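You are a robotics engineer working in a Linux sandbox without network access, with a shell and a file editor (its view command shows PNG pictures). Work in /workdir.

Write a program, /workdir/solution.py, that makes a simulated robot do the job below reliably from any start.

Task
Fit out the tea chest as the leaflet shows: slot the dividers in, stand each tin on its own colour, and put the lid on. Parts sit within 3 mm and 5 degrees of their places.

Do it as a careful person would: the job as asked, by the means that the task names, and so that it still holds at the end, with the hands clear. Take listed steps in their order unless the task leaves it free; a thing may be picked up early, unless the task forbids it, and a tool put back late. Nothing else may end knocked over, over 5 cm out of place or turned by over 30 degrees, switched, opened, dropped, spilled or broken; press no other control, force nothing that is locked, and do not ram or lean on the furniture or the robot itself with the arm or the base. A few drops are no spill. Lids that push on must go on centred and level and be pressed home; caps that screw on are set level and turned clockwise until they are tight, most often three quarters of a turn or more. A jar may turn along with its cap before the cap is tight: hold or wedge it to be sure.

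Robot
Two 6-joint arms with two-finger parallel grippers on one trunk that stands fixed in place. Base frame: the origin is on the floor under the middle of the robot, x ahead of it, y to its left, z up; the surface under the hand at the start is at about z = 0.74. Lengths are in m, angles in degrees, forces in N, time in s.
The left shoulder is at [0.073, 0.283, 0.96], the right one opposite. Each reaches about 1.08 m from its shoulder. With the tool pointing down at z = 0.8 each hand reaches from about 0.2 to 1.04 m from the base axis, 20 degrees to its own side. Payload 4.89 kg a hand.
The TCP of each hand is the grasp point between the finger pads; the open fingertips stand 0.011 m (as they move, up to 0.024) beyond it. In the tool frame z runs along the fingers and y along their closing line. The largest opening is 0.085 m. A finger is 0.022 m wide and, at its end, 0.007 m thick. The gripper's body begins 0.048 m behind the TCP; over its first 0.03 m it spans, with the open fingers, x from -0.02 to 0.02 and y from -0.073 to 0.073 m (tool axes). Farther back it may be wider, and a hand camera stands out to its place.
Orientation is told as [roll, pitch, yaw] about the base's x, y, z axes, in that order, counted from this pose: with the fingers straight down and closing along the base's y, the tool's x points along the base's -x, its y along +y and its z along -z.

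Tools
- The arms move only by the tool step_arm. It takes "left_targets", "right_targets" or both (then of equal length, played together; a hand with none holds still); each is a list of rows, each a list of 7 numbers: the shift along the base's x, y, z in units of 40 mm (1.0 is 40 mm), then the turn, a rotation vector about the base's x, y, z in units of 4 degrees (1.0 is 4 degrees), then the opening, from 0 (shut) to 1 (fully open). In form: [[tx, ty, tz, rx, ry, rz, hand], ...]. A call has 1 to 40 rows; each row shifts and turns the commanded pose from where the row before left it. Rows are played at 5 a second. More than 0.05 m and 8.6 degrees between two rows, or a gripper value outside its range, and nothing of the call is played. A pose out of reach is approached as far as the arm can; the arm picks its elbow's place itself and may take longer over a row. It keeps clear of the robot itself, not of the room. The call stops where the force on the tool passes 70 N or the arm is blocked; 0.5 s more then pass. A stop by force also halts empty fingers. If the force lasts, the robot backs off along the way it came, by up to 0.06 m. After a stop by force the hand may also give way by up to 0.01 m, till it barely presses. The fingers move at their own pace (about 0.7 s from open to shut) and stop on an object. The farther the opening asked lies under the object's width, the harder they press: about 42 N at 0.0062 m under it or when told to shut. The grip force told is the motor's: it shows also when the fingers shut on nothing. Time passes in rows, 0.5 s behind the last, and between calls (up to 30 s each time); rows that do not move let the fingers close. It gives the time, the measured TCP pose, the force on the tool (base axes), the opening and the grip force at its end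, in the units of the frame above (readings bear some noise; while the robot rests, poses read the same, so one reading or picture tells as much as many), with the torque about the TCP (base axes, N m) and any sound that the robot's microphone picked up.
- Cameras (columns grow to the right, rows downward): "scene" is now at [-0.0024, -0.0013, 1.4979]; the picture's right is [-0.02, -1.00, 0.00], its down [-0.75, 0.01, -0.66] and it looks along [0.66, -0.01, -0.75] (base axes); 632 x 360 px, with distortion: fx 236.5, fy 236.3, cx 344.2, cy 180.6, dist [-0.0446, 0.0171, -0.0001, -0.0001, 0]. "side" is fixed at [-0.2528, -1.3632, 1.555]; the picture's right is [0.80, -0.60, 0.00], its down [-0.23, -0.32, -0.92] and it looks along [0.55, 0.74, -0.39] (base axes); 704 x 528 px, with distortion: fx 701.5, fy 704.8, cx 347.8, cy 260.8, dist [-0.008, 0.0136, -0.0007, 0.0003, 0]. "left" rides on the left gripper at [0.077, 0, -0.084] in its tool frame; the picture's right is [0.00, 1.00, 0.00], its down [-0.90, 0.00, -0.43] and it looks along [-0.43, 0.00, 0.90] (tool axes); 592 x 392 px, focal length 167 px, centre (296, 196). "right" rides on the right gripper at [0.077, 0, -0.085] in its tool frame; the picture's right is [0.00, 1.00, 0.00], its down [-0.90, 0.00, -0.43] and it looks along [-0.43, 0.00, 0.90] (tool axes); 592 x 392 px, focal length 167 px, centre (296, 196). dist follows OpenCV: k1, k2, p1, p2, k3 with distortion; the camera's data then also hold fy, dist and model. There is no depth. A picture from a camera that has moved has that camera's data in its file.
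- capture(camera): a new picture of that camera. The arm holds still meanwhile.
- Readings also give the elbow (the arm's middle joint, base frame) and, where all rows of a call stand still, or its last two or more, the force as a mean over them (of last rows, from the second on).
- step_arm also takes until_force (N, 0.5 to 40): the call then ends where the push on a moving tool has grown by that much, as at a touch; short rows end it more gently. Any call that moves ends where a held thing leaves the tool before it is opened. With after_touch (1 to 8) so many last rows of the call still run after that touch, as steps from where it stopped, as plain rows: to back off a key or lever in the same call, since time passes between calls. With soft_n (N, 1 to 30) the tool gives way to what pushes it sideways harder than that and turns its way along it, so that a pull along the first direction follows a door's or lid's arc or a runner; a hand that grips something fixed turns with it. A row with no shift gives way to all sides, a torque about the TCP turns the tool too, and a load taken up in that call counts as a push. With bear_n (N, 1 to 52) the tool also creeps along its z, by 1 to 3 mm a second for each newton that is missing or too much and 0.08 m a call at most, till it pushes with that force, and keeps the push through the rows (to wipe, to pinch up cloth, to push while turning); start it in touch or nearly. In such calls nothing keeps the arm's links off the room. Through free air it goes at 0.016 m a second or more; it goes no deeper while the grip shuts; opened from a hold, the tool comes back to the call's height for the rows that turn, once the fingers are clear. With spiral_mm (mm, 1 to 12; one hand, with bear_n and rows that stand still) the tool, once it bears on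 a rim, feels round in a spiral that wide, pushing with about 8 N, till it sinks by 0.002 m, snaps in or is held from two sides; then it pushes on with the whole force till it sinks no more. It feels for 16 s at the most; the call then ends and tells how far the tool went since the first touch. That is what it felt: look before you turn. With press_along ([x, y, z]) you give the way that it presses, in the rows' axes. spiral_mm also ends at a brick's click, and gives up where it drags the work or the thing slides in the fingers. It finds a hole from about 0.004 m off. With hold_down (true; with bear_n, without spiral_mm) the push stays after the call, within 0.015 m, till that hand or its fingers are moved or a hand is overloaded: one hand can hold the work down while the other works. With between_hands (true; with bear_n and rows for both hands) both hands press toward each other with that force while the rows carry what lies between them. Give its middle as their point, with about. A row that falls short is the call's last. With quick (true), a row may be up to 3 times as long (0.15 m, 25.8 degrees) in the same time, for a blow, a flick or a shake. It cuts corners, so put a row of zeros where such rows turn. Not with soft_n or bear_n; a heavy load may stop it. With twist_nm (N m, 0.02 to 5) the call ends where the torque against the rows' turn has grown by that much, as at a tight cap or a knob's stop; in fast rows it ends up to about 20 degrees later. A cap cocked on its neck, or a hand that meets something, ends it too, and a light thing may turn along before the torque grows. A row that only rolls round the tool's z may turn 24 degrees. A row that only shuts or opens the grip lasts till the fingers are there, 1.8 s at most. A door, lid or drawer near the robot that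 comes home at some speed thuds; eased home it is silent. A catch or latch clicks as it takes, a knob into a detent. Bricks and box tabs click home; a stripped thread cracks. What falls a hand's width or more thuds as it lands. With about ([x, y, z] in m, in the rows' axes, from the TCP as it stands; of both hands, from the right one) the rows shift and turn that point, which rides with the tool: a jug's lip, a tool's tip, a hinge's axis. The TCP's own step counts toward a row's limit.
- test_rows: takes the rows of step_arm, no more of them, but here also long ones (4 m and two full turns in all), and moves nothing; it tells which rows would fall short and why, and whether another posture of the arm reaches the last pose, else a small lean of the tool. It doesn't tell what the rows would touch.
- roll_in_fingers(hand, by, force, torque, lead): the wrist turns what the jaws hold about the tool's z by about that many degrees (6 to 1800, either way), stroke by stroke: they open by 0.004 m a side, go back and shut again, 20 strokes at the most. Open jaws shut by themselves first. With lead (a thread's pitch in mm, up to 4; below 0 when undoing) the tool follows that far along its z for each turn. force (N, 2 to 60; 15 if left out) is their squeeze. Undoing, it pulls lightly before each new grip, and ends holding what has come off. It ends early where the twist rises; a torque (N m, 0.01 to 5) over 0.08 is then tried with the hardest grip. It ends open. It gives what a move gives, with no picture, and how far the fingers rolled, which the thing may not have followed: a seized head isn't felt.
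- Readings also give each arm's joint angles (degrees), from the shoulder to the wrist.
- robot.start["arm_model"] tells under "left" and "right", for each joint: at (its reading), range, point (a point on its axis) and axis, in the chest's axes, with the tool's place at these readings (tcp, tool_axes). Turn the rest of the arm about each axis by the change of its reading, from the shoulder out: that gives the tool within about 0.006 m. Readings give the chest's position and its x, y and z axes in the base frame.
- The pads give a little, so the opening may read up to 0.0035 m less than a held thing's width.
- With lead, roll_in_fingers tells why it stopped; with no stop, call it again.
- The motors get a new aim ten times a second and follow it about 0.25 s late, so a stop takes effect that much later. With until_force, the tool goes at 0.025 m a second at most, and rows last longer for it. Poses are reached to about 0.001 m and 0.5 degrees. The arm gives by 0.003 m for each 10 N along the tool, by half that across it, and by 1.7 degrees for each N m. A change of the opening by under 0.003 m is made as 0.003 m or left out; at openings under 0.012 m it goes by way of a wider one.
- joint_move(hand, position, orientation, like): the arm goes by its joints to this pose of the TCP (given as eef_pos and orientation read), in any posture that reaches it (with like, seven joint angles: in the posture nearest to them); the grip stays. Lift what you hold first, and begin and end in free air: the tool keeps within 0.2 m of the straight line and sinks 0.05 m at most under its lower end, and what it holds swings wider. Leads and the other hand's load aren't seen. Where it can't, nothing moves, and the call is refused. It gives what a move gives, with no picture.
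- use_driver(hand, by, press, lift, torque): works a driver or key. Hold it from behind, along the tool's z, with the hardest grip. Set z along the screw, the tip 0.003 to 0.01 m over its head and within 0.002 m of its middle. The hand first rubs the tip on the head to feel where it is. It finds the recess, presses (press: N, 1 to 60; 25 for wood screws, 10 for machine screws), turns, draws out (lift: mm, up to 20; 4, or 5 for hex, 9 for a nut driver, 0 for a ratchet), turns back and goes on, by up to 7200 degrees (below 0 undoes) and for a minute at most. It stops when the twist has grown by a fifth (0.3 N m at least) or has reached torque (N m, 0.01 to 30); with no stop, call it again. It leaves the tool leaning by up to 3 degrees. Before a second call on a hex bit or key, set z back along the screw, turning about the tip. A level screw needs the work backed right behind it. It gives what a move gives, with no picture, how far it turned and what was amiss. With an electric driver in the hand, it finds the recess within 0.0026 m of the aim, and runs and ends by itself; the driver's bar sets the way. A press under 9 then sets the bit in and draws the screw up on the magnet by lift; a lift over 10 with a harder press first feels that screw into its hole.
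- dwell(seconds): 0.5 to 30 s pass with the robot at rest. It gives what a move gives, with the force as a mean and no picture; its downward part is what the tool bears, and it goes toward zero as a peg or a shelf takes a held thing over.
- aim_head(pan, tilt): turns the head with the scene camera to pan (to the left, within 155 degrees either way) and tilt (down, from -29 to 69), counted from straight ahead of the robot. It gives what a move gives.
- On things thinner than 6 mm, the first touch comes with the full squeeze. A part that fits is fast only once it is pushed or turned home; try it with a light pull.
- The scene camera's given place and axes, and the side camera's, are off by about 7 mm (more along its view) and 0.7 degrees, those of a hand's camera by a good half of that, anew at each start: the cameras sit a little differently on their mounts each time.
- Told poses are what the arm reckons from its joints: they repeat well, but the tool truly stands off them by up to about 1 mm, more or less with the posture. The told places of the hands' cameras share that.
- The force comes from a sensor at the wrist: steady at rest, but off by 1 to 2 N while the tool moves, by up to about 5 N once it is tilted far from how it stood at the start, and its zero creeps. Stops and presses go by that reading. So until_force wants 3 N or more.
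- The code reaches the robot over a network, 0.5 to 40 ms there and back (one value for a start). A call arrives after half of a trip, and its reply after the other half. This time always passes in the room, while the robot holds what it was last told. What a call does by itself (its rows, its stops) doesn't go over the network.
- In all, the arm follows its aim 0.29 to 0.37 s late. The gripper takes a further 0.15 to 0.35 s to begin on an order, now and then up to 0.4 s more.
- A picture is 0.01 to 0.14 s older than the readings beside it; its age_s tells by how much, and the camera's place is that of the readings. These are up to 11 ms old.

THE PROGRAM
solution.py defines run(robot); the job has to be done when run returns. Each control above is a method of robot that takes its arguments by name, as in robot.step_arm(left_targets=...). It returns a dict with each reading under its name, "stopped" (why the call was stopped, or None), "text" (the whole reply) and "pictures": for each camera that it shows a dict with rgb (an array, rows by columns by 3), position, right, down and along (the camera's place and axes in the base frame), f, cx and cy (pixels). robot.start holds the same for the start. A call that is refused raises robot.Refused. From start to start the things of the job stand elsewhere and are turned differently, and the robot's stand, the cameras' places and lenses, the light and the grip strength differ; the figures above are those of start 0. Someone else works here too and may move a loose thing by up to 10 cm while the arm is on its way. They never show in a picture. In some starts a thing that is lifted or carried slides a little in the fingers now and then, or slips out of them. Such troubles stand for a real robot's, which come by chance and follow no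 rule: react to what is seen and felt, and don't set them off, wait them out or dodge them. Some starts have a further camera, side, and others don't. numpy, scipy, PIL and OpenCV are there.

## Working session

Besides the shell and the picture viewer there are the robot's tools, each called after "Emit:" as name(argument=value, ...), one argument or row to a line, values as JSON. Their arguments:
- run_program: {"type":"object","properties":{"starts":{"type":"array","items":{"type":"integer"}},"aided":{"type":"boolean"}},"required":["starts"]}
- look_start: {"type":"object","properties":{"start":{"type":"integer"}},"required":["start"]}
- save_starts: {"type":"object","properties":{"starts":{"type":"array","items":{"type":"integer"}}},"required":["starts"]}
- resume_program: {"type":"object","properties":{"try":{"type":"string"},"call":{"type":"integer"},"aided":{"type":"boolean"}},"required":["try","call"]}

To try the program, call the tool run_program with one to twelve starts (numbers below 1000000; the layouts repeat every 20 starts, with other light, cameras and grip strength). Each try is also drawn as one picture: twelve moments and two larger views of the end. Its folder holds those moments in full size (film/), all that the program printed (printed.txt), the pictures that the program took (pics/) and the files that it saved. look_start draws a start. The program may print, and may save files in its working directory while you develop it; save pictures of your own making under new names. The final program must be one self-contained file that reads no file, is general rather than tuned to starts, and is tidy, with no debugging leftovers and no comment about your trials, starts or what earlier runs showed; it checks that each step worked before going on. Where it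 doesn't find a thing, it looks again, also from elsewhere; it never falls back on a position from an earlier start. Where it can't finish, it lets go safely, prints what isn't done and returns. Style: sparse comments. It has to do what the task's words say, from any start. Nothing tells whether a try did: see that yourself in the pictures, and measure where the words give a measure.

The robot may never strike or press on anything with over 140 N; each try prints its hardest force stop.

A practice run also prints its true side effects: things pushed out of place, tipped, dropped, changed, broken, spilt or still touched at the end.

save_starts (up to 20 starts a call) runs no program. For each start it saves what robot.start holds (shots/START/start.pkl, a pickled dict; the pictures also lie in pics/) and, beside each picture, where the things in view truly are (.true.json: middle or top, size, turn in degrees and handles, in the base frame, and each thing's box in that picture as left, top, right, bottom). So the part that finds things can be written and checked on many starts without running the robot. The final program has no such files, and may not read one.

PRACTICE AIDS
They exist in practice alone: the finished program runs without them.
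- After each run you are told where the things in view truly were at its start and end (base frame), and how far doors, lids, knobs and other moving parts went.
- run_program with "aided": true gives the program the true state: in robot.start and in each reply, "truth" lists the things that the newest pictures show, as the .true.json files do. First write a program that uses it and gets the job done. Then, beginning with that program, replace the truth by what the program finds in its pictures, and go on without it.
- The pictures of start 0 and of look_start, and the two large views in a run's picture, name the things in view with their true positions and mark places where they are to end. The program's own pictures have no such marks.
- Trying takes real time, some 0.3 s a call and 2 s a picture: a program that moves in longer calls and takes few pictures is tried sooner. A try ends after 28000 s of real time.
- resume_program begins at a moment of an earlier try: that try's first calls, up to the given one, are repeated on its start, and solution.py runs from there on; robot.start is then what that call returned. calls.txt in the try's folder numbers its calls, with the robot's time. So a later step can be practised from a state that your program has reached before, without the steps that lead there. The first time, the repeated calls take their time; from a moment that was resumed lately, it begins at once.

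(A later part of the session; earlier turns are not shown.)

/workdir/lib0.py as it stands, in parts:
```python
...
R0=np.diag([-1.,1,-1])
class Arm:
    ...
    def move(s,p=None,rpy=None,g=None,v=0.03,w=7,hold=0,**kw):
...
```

```bash
cd /workdir; ls runs/002_start0 runs/002_start0/pics; head -60 runs/002_start0/printed.txt; cat runs/002_start0/calls.txt | head
```

```text
runs/002_start0:
calls.txt
explore0.pkl
film
film.png
pics
printed.txt
solution.py

runs/002_start0/pics:
000_left.json
000_left.png
000_right.json
000_right.png
000_scene.json
000_scene.png
000_side.json
000_side.png
002_left.json
002_left.png
004_right.json
004_right.png
006_right.json
006_right.png
009_right.json
009_right.png
011_right.json
011_right.png
013_right.json
013_right.png
015_right.json
015_right.png
018_right.json
018_right.png
020_right.json
020_right.png
022_right.json
022_right.png
025_right.json
025_right.png
027_right.json
027_right.png
030_right.json
030_right.png
032_right.json
032_right.png
034_right.json
034_right.png
037_right.json
037_right.png
039_right.json
039_right.png
041_left.json
041_left.png
043_left.json
043_left.png
left -> [0.6  0.42 1.  ] None got [0.5997 0.4199 0.9998] [-0.1, -0.1, 0.0] 0.0851 [-0.3 -0.2  0.6] None []
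time_s: 1.5
left_eef_pos: [0.5997, 0.4199, 0.9998]
left_orientation: [-0.1, -0.1, 0.0]
left_wrist_force: [-0.3, -0.2, 0.6]
left_wrist_torque: [0.02, -0.06, 0.0]
left_width: 0.0851
left_gripper_force: 0.1
left_joint angles: [-14.4, 7.6, 0.0, 103.3, 111.0, 89.9, -14.4]
left_elbow: [0.1161, 0.4271, 1.3811]
right_eef_pos: [0.6246, -0.2003, 0.9873]
right_orientation: [0.0, 0.1, 0.0]
right_wrist_force: [0.3, 0.2, 0.0]
right_wrist_torque: [-0.03, 0.06, 0.01]
right_width: 0.0851
right_gripper_force: 0.1
right_joint angles: [8.5, 17.0, 0.0, 93.5, 110.4, 90.0, 8.5]
right_elbow: [0.1821, -0.3951, 1.3673]
left joints allow a turn about the tool's z of: [160.0, -190.0]
chest position: [-0.0002, -0.0001, 0.9601]
chest axes: [[1.0, 0.0001, 0.0], [-0.0001, 1.0, 0.0], [0.0, 0.0, 1.0]]
head pan, tilt: [-0.9, 48.6]
taken
right -> [0.7 0.  1. ] [0, -25, 0] got [ 7.0020e-01 -1.0000e-04  1.0002e+00] [-0.1, -24.8, -0.3] 0.0851 [ 1.3 -1.4 -0.2] None []
right -> [0.76 0.   0.96] [0, -25, 0] got [ 7.599e-01 -5.000e-04  9.610e-01] [0.0, -24.8, -0.2] 0.0851 [ 0.9 -1.2  0.9] None []
right -> [ 0.78 -0.07  0.96] [0, -25, 0] got [ 0.7797 -0.0702  0.9603] [0.1, -24.8, -0.2] 0.0851 [ 1.2 -1.1  0.5] None []
right -> [0.78 0.07 0.96] [0, -25, 0] got [0.7802 0.0702 0.9604] [-0.1, -24.8, -0.2] 0.0851 [ 1.4 -1.5  0. ] None []
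right -> [0.76 0.07 0.87] [0, -15, 0] got [0.7599 0.07   0.8702] [0.0, -15.1, 0.0] 0.0851 [ 1.3 -0.1  0.5] None []
right -> [ 0.76 -0.07  0.87] [0, -15, 0] got [ 0.7596 -0.0705  0.8705] [0.1, -15.2, 0.0] 0.0851 [ 1.6 -0.3  0.5] None []
right -> [ 0.66  -0.015  0.86 ] [0, 0, 0] got [ 0.6598 -0.015   0.8608] [0.0, 0.0, -0.1] 0.0851 [ 1.6 -0.4 -0.2] None []
right -> [ 0.66  -0.015  0.82 ] [0, 0, 0] got [ 0.6597 -0.0148  0.8205] [0.1, 0.1, -0.1] 0.0851 [0.8 0.2 0.1] None []
right -> [ 0.613 -0.015  0.82 ] [0, 0, 0] got [ 0.6127 -0.0152  0.8201] [0.1, 0.0, -0.1] 0.0851 [ 1.3 -0.3 -0.1] None []
right -> [ 0.613 -0.015  0.84 ] [0, 0, 90] got [ 0.6131 -0.0154  0.8404] [0.0, -0.2, 90.1] 0.0851 [ 0.7 -0.1  0. ] None []
right -> [ 0.67 -0.15  0.85] [0, 0, 90] got [ 0.6702 -0.1502  0.8498] [0.1, -0.3, 90.0] 0.0851 [ 1.2  0.2 -0.3] None []
right -> [ 0.67 -0.15  0.82] [0, 0, -90] got [ 0.6699 -0.15    0.8187] [0.0, -0.2, -90.1] 0.0851 [0.9 0.3 0.1] None []
right -> [ 0.67  -0.215  0.82 ] [0, 0, 0] got [ 0.6696 -0.2151  0.8188] [0.1, -0.2, -0.1] 0.0851 [0.7 0.4 0.1] None []
right -> [ 0.72  -0.215  0.82 ] [0, 0, 0] got [ 0.7201 -0.2153  0.8186] [0.1, 0.0, -0.3] 0.0851 [0.2 0.  0.1] None []
right -> [ 0.72  -0.215  0.88 ] [0, 0, 0] got [ 0.7199 -0.2155  0.8782] [0.1, -0.2, -0.3] 0.0851 [ 1.4 -0.3 -0.7] None []
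right -> [ 0.7   -0.378  0.86 ] [0, 0, 0] got [ 0.7002 -0.3782  0.8584] [0.2, -0.2, -0.2] 0.0851 [ 1.3  0.4 -0.5] None []
left -> [0.68 0.27 0.9 ] None got [0.6797 0.2701 0.8997] [0.1, 0.0, 0.0] 0.0851 [-0.5 -0.1  0.7] None []
left -> [0.68 0.27 0.85] None got [0.68   0.27   0.8496] [0.0, 0.0, 0.0] 0.0851 [-0.8  0.6 -0.1] None []
1 1.5 s step_arm
2 1.5 s capture
3 3.7 s step_arm
4 3.7 s capture
5 5.0 s step_arm
6 5.0 s capture
7 6.2 s step_arm
8 6.2 s capture
9 7.8 s step_arm
10 7.9 s capture
```

```bash
cd /workdir; cat > mont.py <<'E'
import sys,cv2,numpy as np
# mont.py out cols scale rot files...
out,cols,sc,rot=sys.argv[1],int(sys.argv[2]),float(sys.argv[3]),int(sys.argv[4])
ims=[]
for f in sys.argv[5:]:
    im=cv2.imread(f)
    if rot: im=im[::-1,::-1].copy()
    im=cv2.resize(im,None,fx=sc,fy=sc,interpolation=cv2.INTER_CUBIC if sc>1 else cv2.INTER_AREA)
    cv2.putText(im,f.split('/')[-1][:-4],(5,20),0,.6,(0,255,255),1)
    ims.append(im)
H=max(i.shape[0] for i in ims);W=max(i.shape[1] for i in ims)
ims=[cv2.copyMakeBorder(i,0,H-i.shape[0],0,W-i.shape[1],0) for i in ims]
while len(ims)%cols: ims.append(np.zeros_like(ims[0]))
cv2.imwrite(out,np.vstack([np.hstack(ims[i:i+cols]) for i in range(0,len(ims),cols)]))
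E
P=runs/002_start0/pics; python3 mont.py v/a.png 2 1.6 1 $P/006_right.png $P/009_right.png $P/011_right.png $P/013_right.png;  python3 mont.py v/b.png 2 1.6 1 $P/018_right.png $P/020_right.png $P/022_right.png $P/025_right.png; python3 mont.py v/c.png 2 1.6 1 $P/027_right.png $P/030_right.png $P/034_right.png $P/037_right.png $P/039_right.png $P/041_left.png
```

```text
(no output)
```

View /workdir/v/a.png

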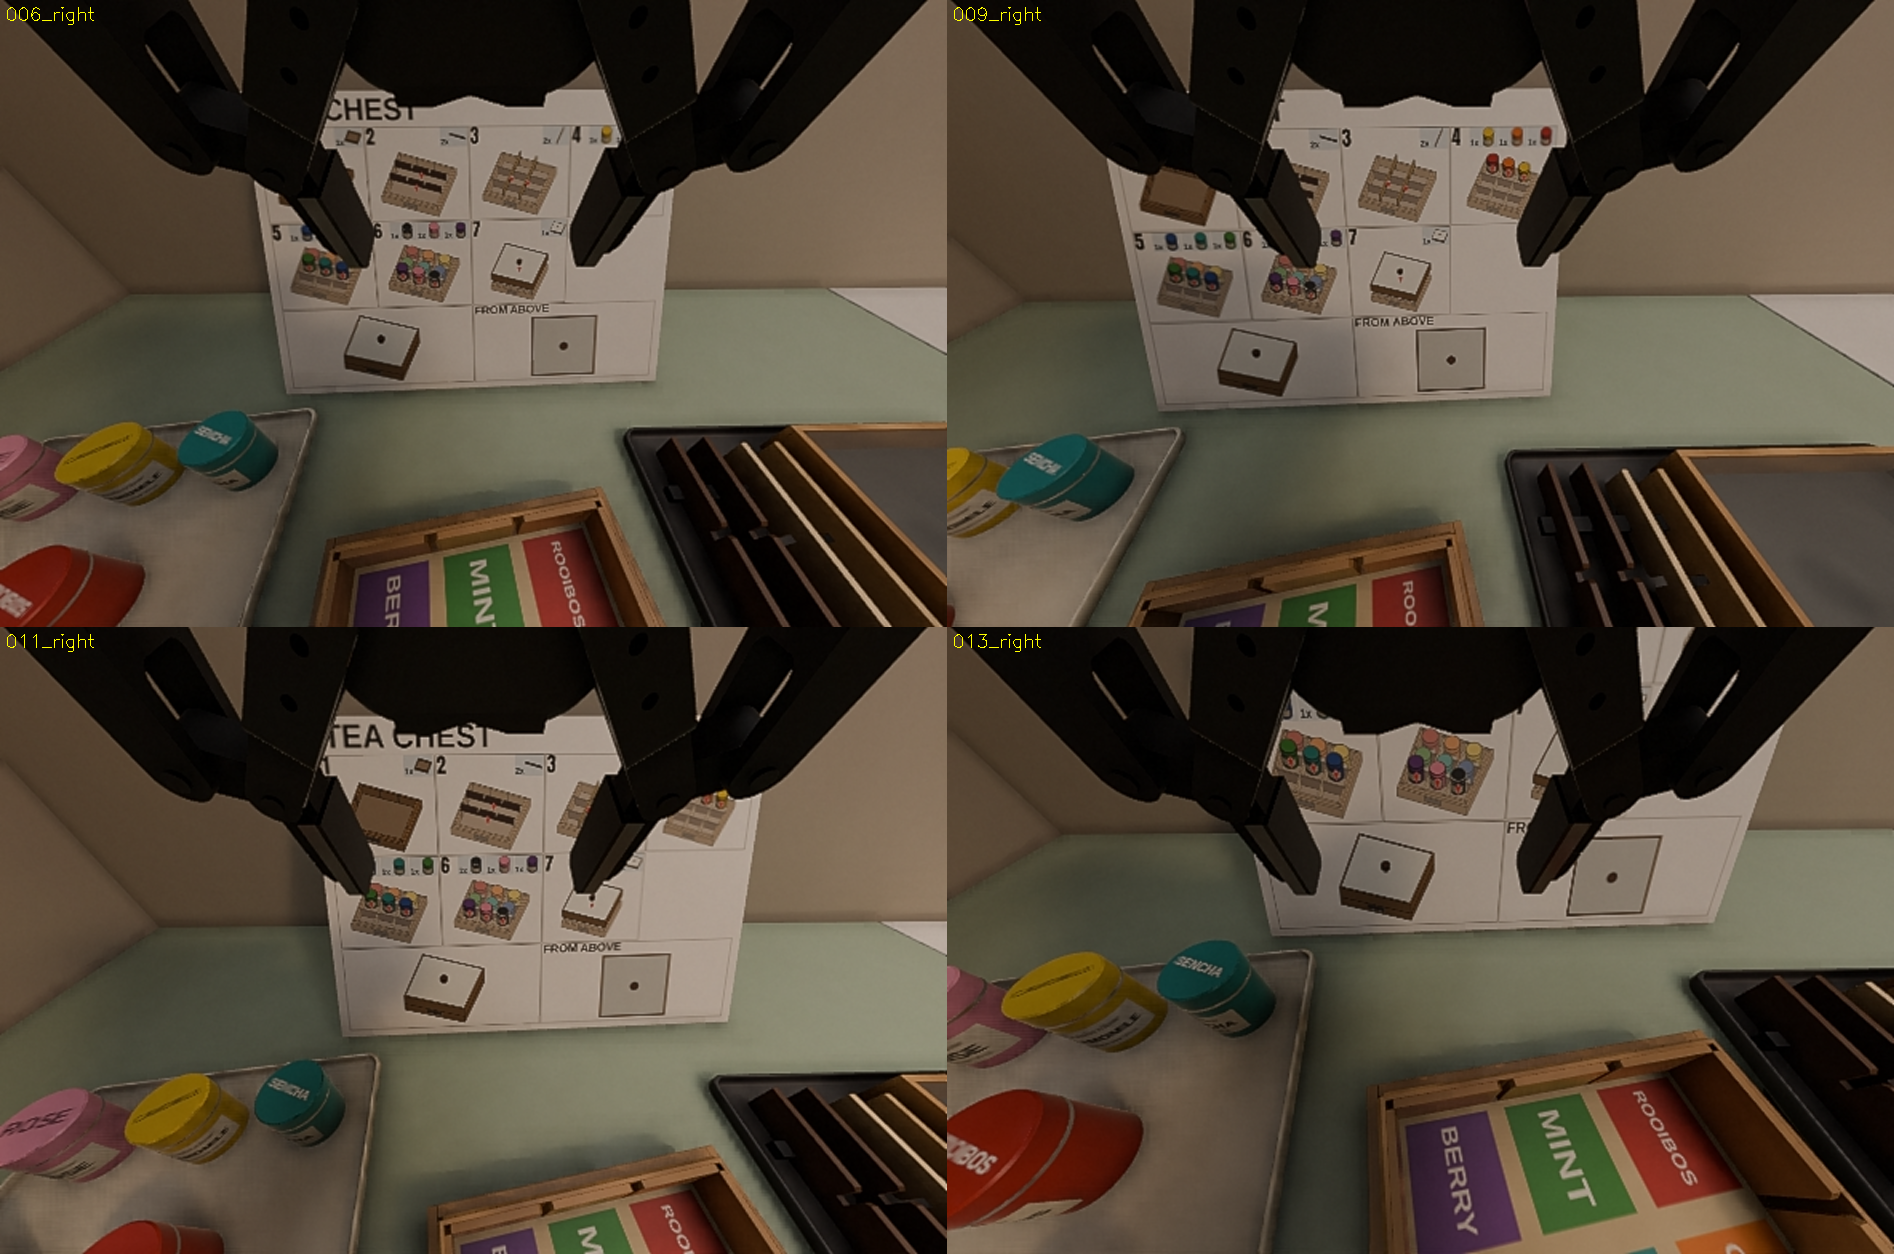

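View /workdir/v/b.png

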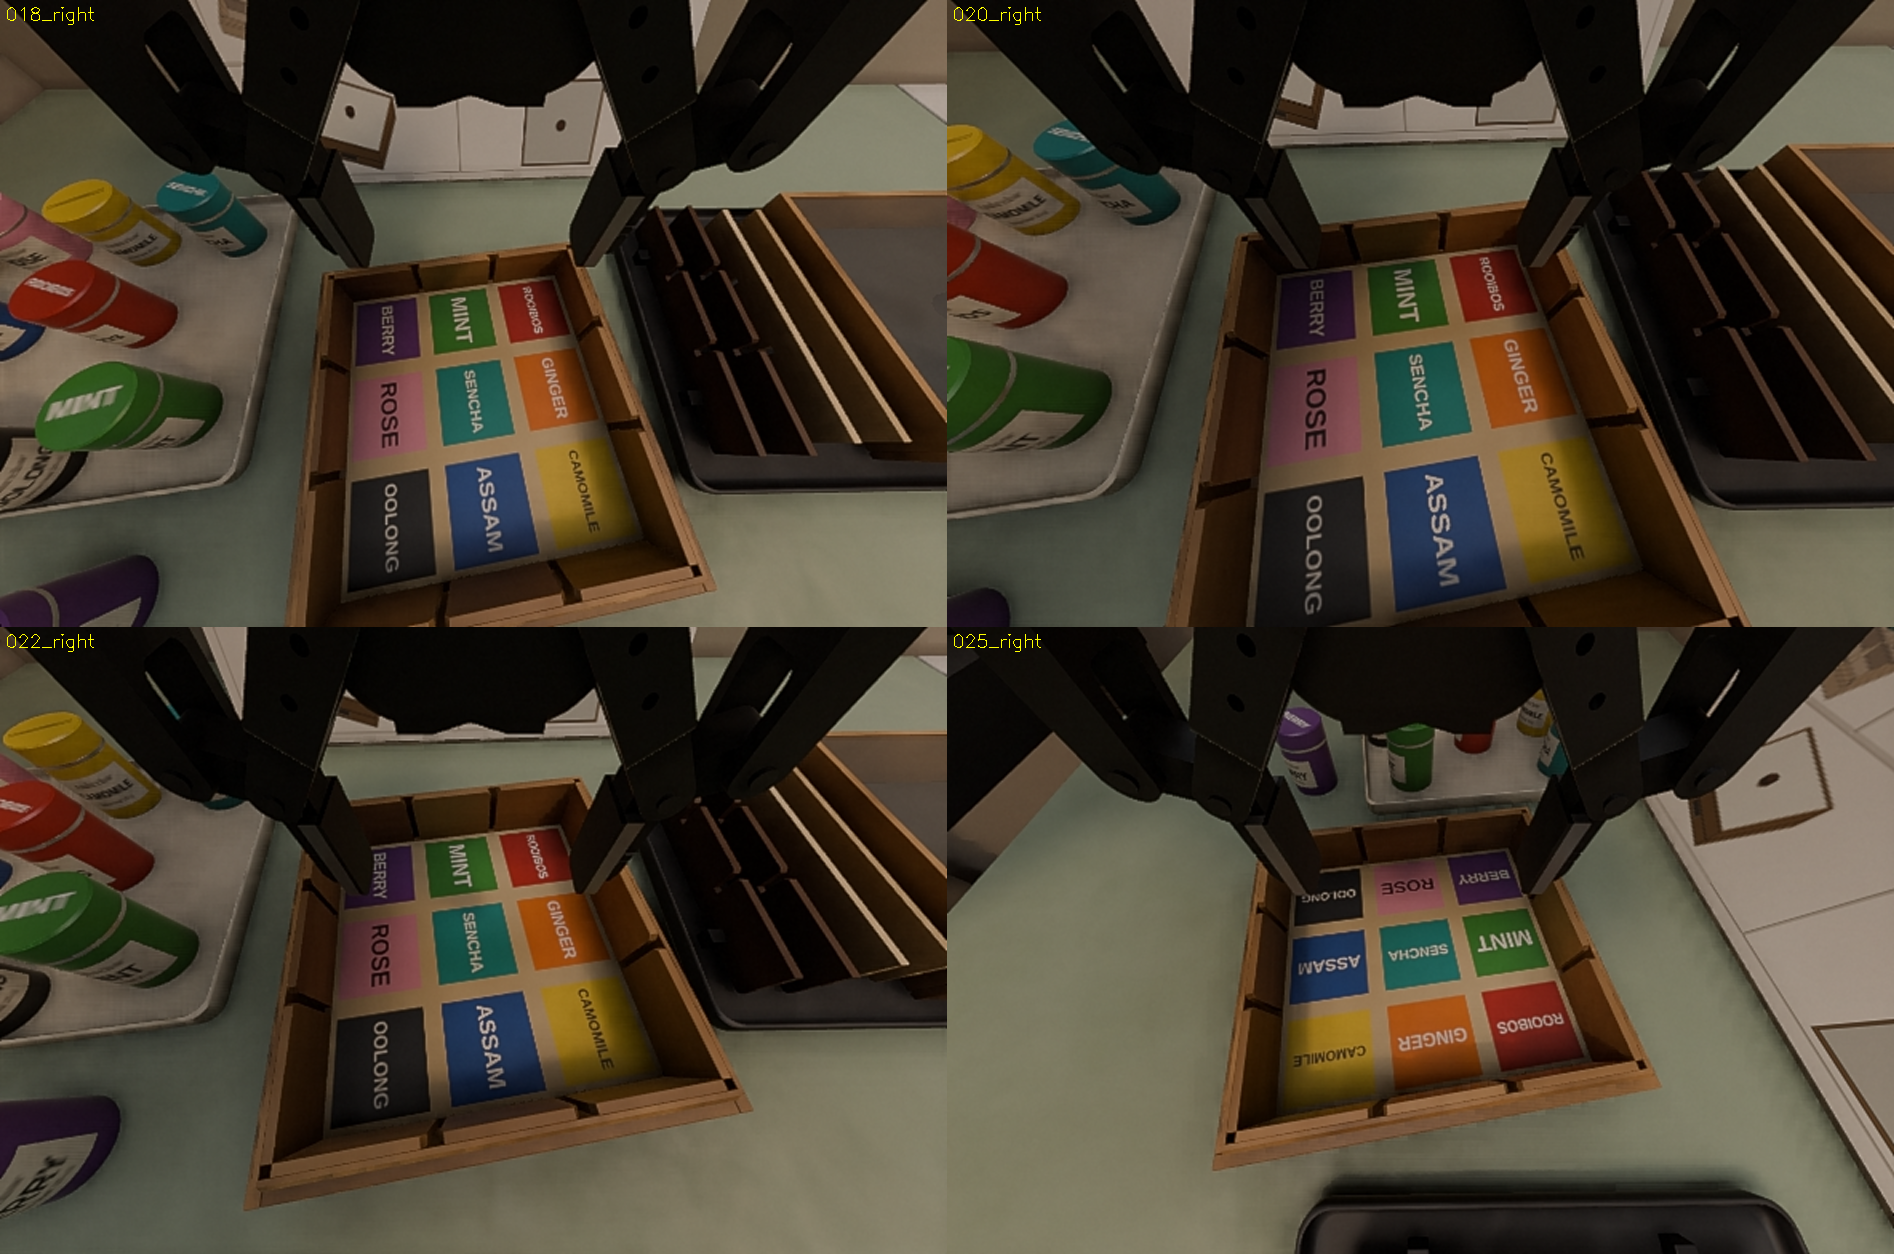

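View /workdir/v/c.png

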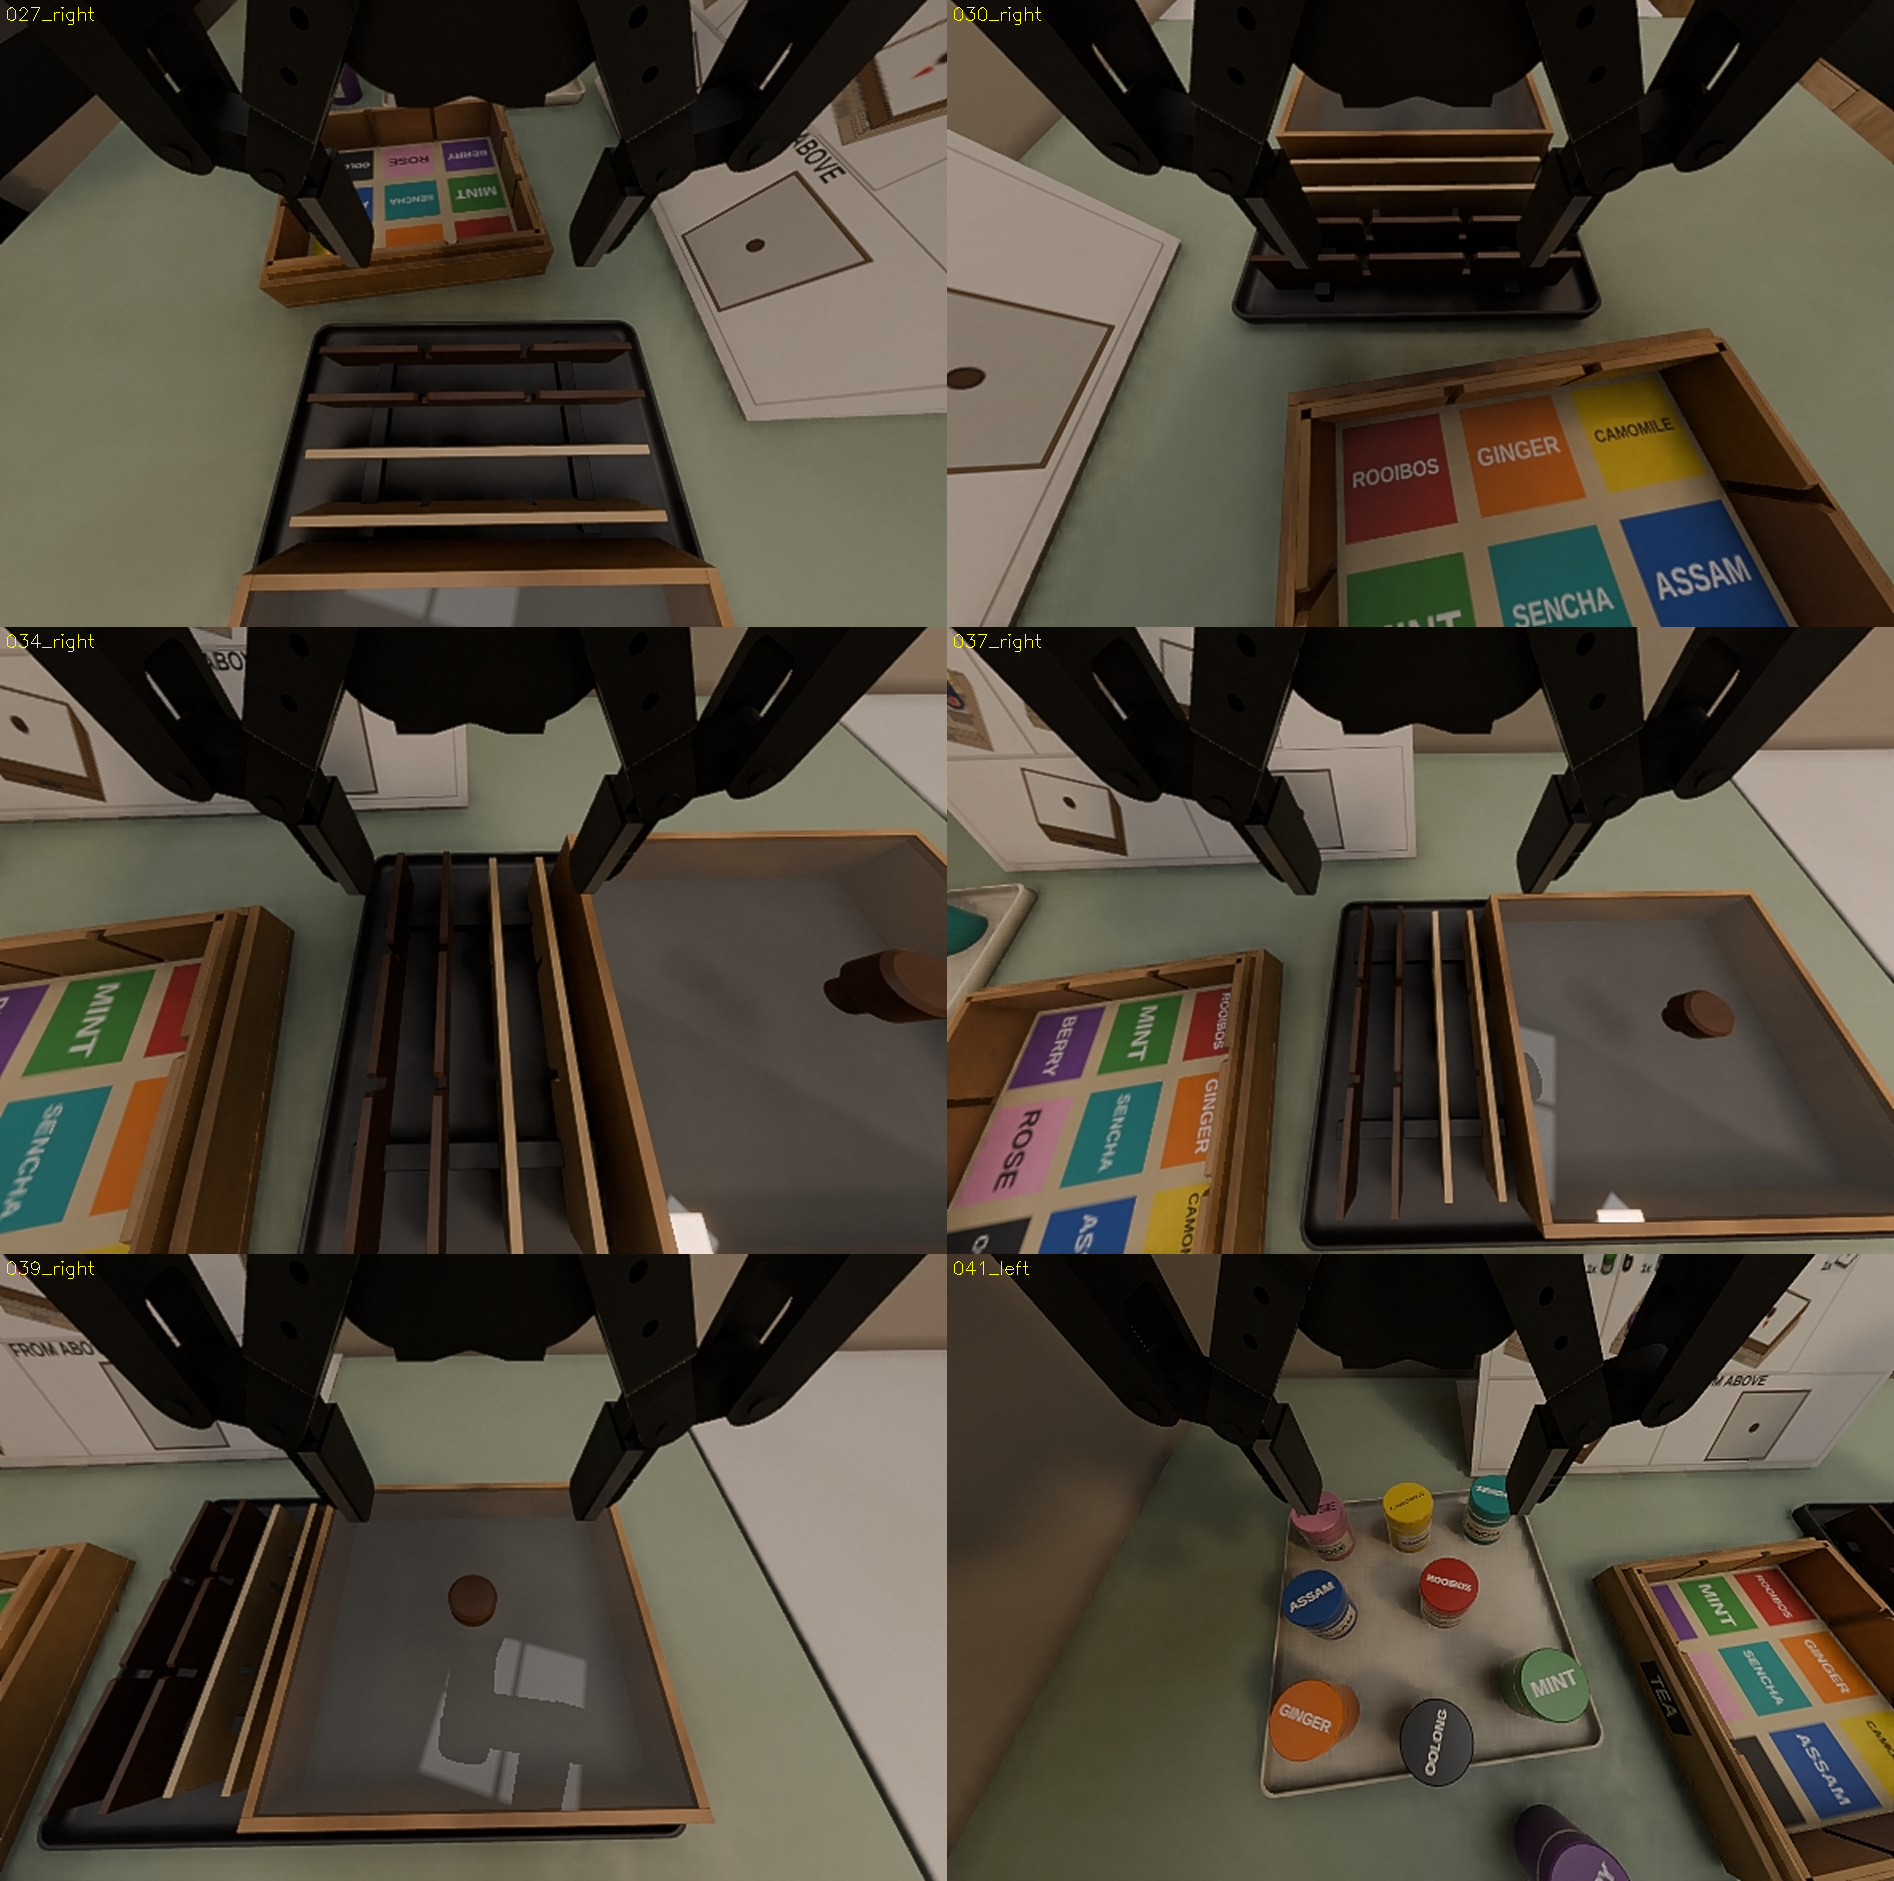

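```bash
cd /workdir; python3 -c "
import pickle
s=pickle.load(open('runs/002_start0/explore0.pkl','rb'))
o=s[8]
print(o.keys()); print(o['truth'][:3] if isinstance(o['truth'],list) else o['truth']); print({k:v for k,v in o['pictures']['right'].items() if k!='rgb'})
"
cat lib0.py > solution.py; cat >> solution.py <<'E'
def run(robot):
    R=Arm(robot,'right'); L=Arm(robot,'left')
    shots=[]
    def cap(c):
        o=robot.capture(camera=c); shots.append(o); return o
    def look(A,c,rpy,**kw):
        r=Rot.from_euler('xyz',rpy,degrees=True).as_matrix()@R0
        A.move(np.array(c)-r@[0.077,0,-0.084],rpy,hold=2,**kw); cap(A.side)
    L.move([0.6,0.5,1.0])
    R.move([0.70,0.0,1.0],[0,0,0])
    R.move([0.72,0.0,1.0],[0,-45,0])
    for y in (0.09,0.0,-0.09):
        look(R,[0.82,y,1.0],[0,-55,0])
    look(R,[0.82,0.0,0.93],[0,-55,0])
    R.move([0.70,0.0,1.0],[0,0,0])
    c=np.array([0.613,-0.015])
    for yaw in (8,98,-82):
        u=np.array([np.cos(np.radians(yaw)),np.sin(np.radians(yaw))])
        look(R,[*(c-u*0.05),0.95],[0,0,yaw])
        look(R,[*(c-u*0.09),0.885],[0,0,yaw])
        look(R,[*(c-u*0.10),0.86],[0,-20,yaw])
        look(R,[*(c-u*0.03),0.865],[0,-25,yaw])
        R.move([*c,0.9],[0,0,yaw])
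    look(R,[0.673,-0.10,0.87],[0,-20,-90])
    look(R,[0.673,-0.17,0.875],[0,-20,-90])
    look(R,[0.673,-0.23,0.89],[0,-20,-90])
    look(R,[0.673,-0.38,0.95],[0,-20,-90])
    look(R,[0.48,-0.38,0.88],[0,-30,0])
    look(R,[0.54,-0.215,0.87],[0,-30,0])
    R.move([0.6,-0.3,1.0],[0,0,0])
    look(R,[0.673,-0.58,0.9],[0,-30,90])
    pickle.dump(shots,open('explore1.pkl','wb'))
E
```

```text
dict_keys(['stopped', 'text', 'taken', 'truth', 'pictures'])
[{'name': 'tea chest', 'centre': [0.613, -0.015, 0.761], 'size': [0.21, 0.198, 0.043], 'yaw': -172.0, 'tilt': 0, 'foot_top_z': [0.74, 0.783]}, {'name': 'long divider', 'centre': [0.672, -0.173, 0.76], 'size': [0.189, 0.004, 0.032], 'yaw': 0.0, 'tilt': 0, 'foot_top_z': [0.744, 0.776]}, {'name': 'short divider', 'centre': [0.673, -0.229, 0.76], 'size': [0.177, 0.004, 0.032], 'yaw': 0.0, 'tilt': 0, 'foot_top_z': [0.744, 0.776]}]
{'position': array([ 0.5832, -0.0149,  0.9051]), 'right': array([0.0023, 1.    , 0.    ]), 'down': array([ 0.9031, -0.0021,  0.4293]), 'along': array([ 4.293e-01, -9.000e-04, -9.031e-01]), 'f': 166.9, 'cx': 296.0, 'cy': 196.0, 'age_s': 0.084}
```

Emit:
run_program(
  starts=[0],
)

```text
start 0: the program ran to its end; ended at 58 s after 54 calls; force stops 0; side effects: none; picture: runs/003_start0/film.png
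truly, at the start (base frame, m): tea chest middle [0.613, -0.015, 0.761], turned -172.0 degrees; long divider middle [0.672, -0.173, 0.76], turned 0.0 degrees; short divider middle [0.673, -0.229, 0.76], turned 0.0 degrees; long divider middle [0.673, -0.201, 0.76], turned 0.0 degrees; short divider middle [0.673, -0.257, 0.76], turned 0.0 degrees; rooibos tin middle [0.675, 0.246, 0.772], turned -106.0 degrees; ginger tin middle [0.587, 0.337, 0.772], turned -108.0 degrees; camomile tin middle [0.751, 0.278, 0.772], turned -57.0 degrees; mint tin middle [0.606, 0.182, 0.772], turned -74.0 degrees; sencha tin middle [0.761, 0.201, 0.772], turned -108.0 degrees; assam tin middle [0.664, 0.346, 0.772], turned -57.0 degrees; berry tin middle [0.508, 0.182, 0.768], turned -42.0 degrees; rose tin middle [0.742, 0.356, 0.772], turned -74.0 degrees; oolong tin middle [0.575, 0.258, 0.772], turned -16.0 degrees; glazed lid middle [0.674, -0.378, 0.776], turned -90.0 degrees; cream tray middle [0.674, 0.269, 0.747], turned -83.0 degrees
truly, at the end (base frame, m): tea chest middle [0.613, -0.015, 0.761], turned -172.0 degrees; long divider middle [0.672, -0.173, 0.76], turned 0.0 degrees; short divider middle [0.673, -0.229, 0.76], turned 0.0 degrees; long divider middle [0.673, -0.201, 0.76], turned 0.0 degrees; short divider middle [0.673, -0.257, 0.76], turned 0.0 degrees; rooibos tin middle [0.675, 0.246, 0.772], turned -106.0 degrees; ginger tin middle [0.587, 0.337, 0.772], turned -108.0 degrees; camomile tin middle [0.751, 0.278, 0.772], turned -57.0 degrees; mint tin middle [0.606, 0.182, 0.772], turned -74.0 degrees; sencha tin middle [0.761, 0.201, 0.772], turned -108.0 degrees; assam tin middle [0.664, 0.346, 0.772], turned -57.0 degrees; berry tin middle [0.508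, 0.182, 0.768], turned -42.0 degrees; rose tin middle [0.742, 0.356, 0.772], turned -74.0 degrees; oolong tin middle [0.575, 0.258, 0.772], turned -16.0 degrees; glazed lid middle [0.674, -0.378, 0.776], turned -90.0 degrees; black tray middle [0.673, -0.318, 0.747], turned -90.0 degrees
 [ 0.688  -0.0061  0.8219] [-0.1, -25.0, 8.0] 0.0851 [ 0.3 -1.4  0.3] None []
right -> [ 0.613 -0.015  0.9  ] [0, 0, 8] got [ 0.6128 -0.0166  0.9006] [0.2, -0.3, 7.9] 0.0851 [ 1.3 -0.2 -0.3] None []
right -> [0.6092 0.0117 0.866 ] [0, 0, 98] got [0.6093 0.0112 0.8663] [0.0, -0.1, 97.9] 0.0851 [ 0.8 -0.6  0.1] None []
right -> [ 0.6148 -0.0279  0.801 ] [0, 0, 98] got [ 0.6145 -0.0279  0.8013] [0.0, -0.1, 97.8] 0.0851 [0.8 0.7 0.4] None []
right -> [ 0.6128 -0.0139  0.8074] [0, -20, 98] got [ 0.6133 -0.0148  0.8076] [0.0, -19.9, 97.7] 0.0851 [ 0.5 -1.1  0.7] None []
right -> [0.6025 0.0596 0.8214] [0, -25, 98] got [0.6027 0.0592 0.8216] [-0.1, -24.9, 98.1] 0.0851 [ 0.4 -1.2  1.2] None []
right -> [ 0.613 -0.015  0.9  ] [0, 0, 98] got [ 0.6131 -0.0159  0.8999] [0.1, -0.3, 98.0] 0.0851 [ 1.2  0.3 -0.3] None []
right -> [ 0.6168 -0.0417  0.866 ] [0, 0, -82] got [ 0.614  -0.0292  0.881 ] [0.4, 0.0, -160.8] 0.0851 [ 1.  -0.4 -0.1] None []
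right -> [ 0.6112 -0.0021  0.801 ] [0, 0, -82] got [0.6076 0.0114 0.8156] [0.4, 0.0, -160.8] 0.0851 [ 1.1 -0.1 -0.1] None []
right -> [ 0.6132 -0.0161  0.8074] [0, -20, -82] got [ 0.6107 -0.0028  0.8227] [19.7, -3.8, -161.1] 0.0851 [ 1.   1.3 -0.8] None []
right -> [ 0.6235 -0.0896  0.8214] [0, -25, -82] got [ 0.6205 -0.0764  0.8364] [24.7, -4.8, -161.8] 0.0851 [ 1.2  1.  -1.5] None []
right -> [ 0.613 -0.015  0.9  ] [0, 0, -82] got [ 0.6095 -0.0025  0.9148] [0.4, 0.1, -160.6] 0.0851 [ 0.5  0.1 -0.4] None []
right -> [ 0.673  -0.2011  0.8174] [0, -20, -90] got [ 0.6697 -0.1886  0.8318] [20.0, -3.8, -169.4] 0.0851 [ 1.   1.  -1.5] None []
right -> [ 0.673  -0.2711  0.8224] [0, -20, -90] got [ 0.6697 -0.2105  0.8338] [20.0, -3.8, -169.9] 0.0851 [ 0.7  1.  -1.2] None []
right -> [ 0.673  -0.3311  0.8374] [0, -20, -90] got [ 0.6696 -0.2189  0.837 ] [20.5, -3.9, -170.5] 0.0851 [ 0.8  0.8 -0.8] None []
right -> [ 0.673  -0.4811  0.8974] [0, -20, -90] got [ 0.669  -0.227   0.8402] [20.5, -3.9, -171.0] 0.0851 [ 1.   1.  -1.5] None []
right -> [ 0.5887 -0.38    0.8458] [0, -30, 0] got [ 0.6679 -0.2246  0.8397] [21.1, -3.5, -171.0] 0.0851 [ 0.8  0.7 -1.3] None []
right -> [ 0.6487 -0.215   0.8358] [0, -30, 0] got [ 0.7276 -0.0601  0.8298] [21.1, -3.5, -171.0] 0.0851 [ 1.   0.2 -1.2] None []
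right -> [ 0.6 -0.3  1. ] [0, 0, 0] got [ 0.6787 -0.1438  0.9944] [15.6, -32.9, -169.0] 0.0851 [ 0.3  1.9 -1.6] None []
right -> [ 0.673  -0.4713  0.8658] [0, -30, 90] got [ 0.6797 -0.1461  0.9923] [15.7, -33.0, -168.6] 0.0851 [ 0.4  2.3 -1.5] None []
```

```bash
cd /workdir; P=runs/003_start0/pics; ls $P/*right.png | xargs -n1 basename | tr '\n' ' '; F=($(ls $P/*right.png)); python3 - <<E
import cv2,numpy as np
fs="${F[@]}".split()
ims=[cv2.imread(f)[::-1,::-1] for f in fs]
a=[cv2.resize(im[40:300,150:450],None,fx=3,fy=3,interpolation=cv2.INTER_CUBIC) for im in ims[1:5]]
cv2.imwrite('v/a.png',np.vstack([np.hstack(a[:2]),np.hstack(a[2:])]))
g=lambda im:(255*(im/255.)**0.7).astype(np.uint8)
a=[cv2.resize(g(ims[i]),None,fx=1.6,fy=1.6,interpolation=cv2.INTER_CUBIC) for i in (7,8,11,12)]
cv2.imwrite('v/b.png',np.vstack([np.hstack(a[:2]),np.hstack(a[2:])]))
E
```

```text
000_right.png 006_right.png 008_right.png 011_right.png 013_right.png 017_right.png 019_right.png 021_right.png 023_right.png 027_right.png 030_right.png 032_right.png 034_right.png 038_right.png 040_right.png 042_right.png 044_right.png 048_right.png 050_right.png 052_right.png 055_right.png 057_right.png 059_right.png 063_right.png 
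```

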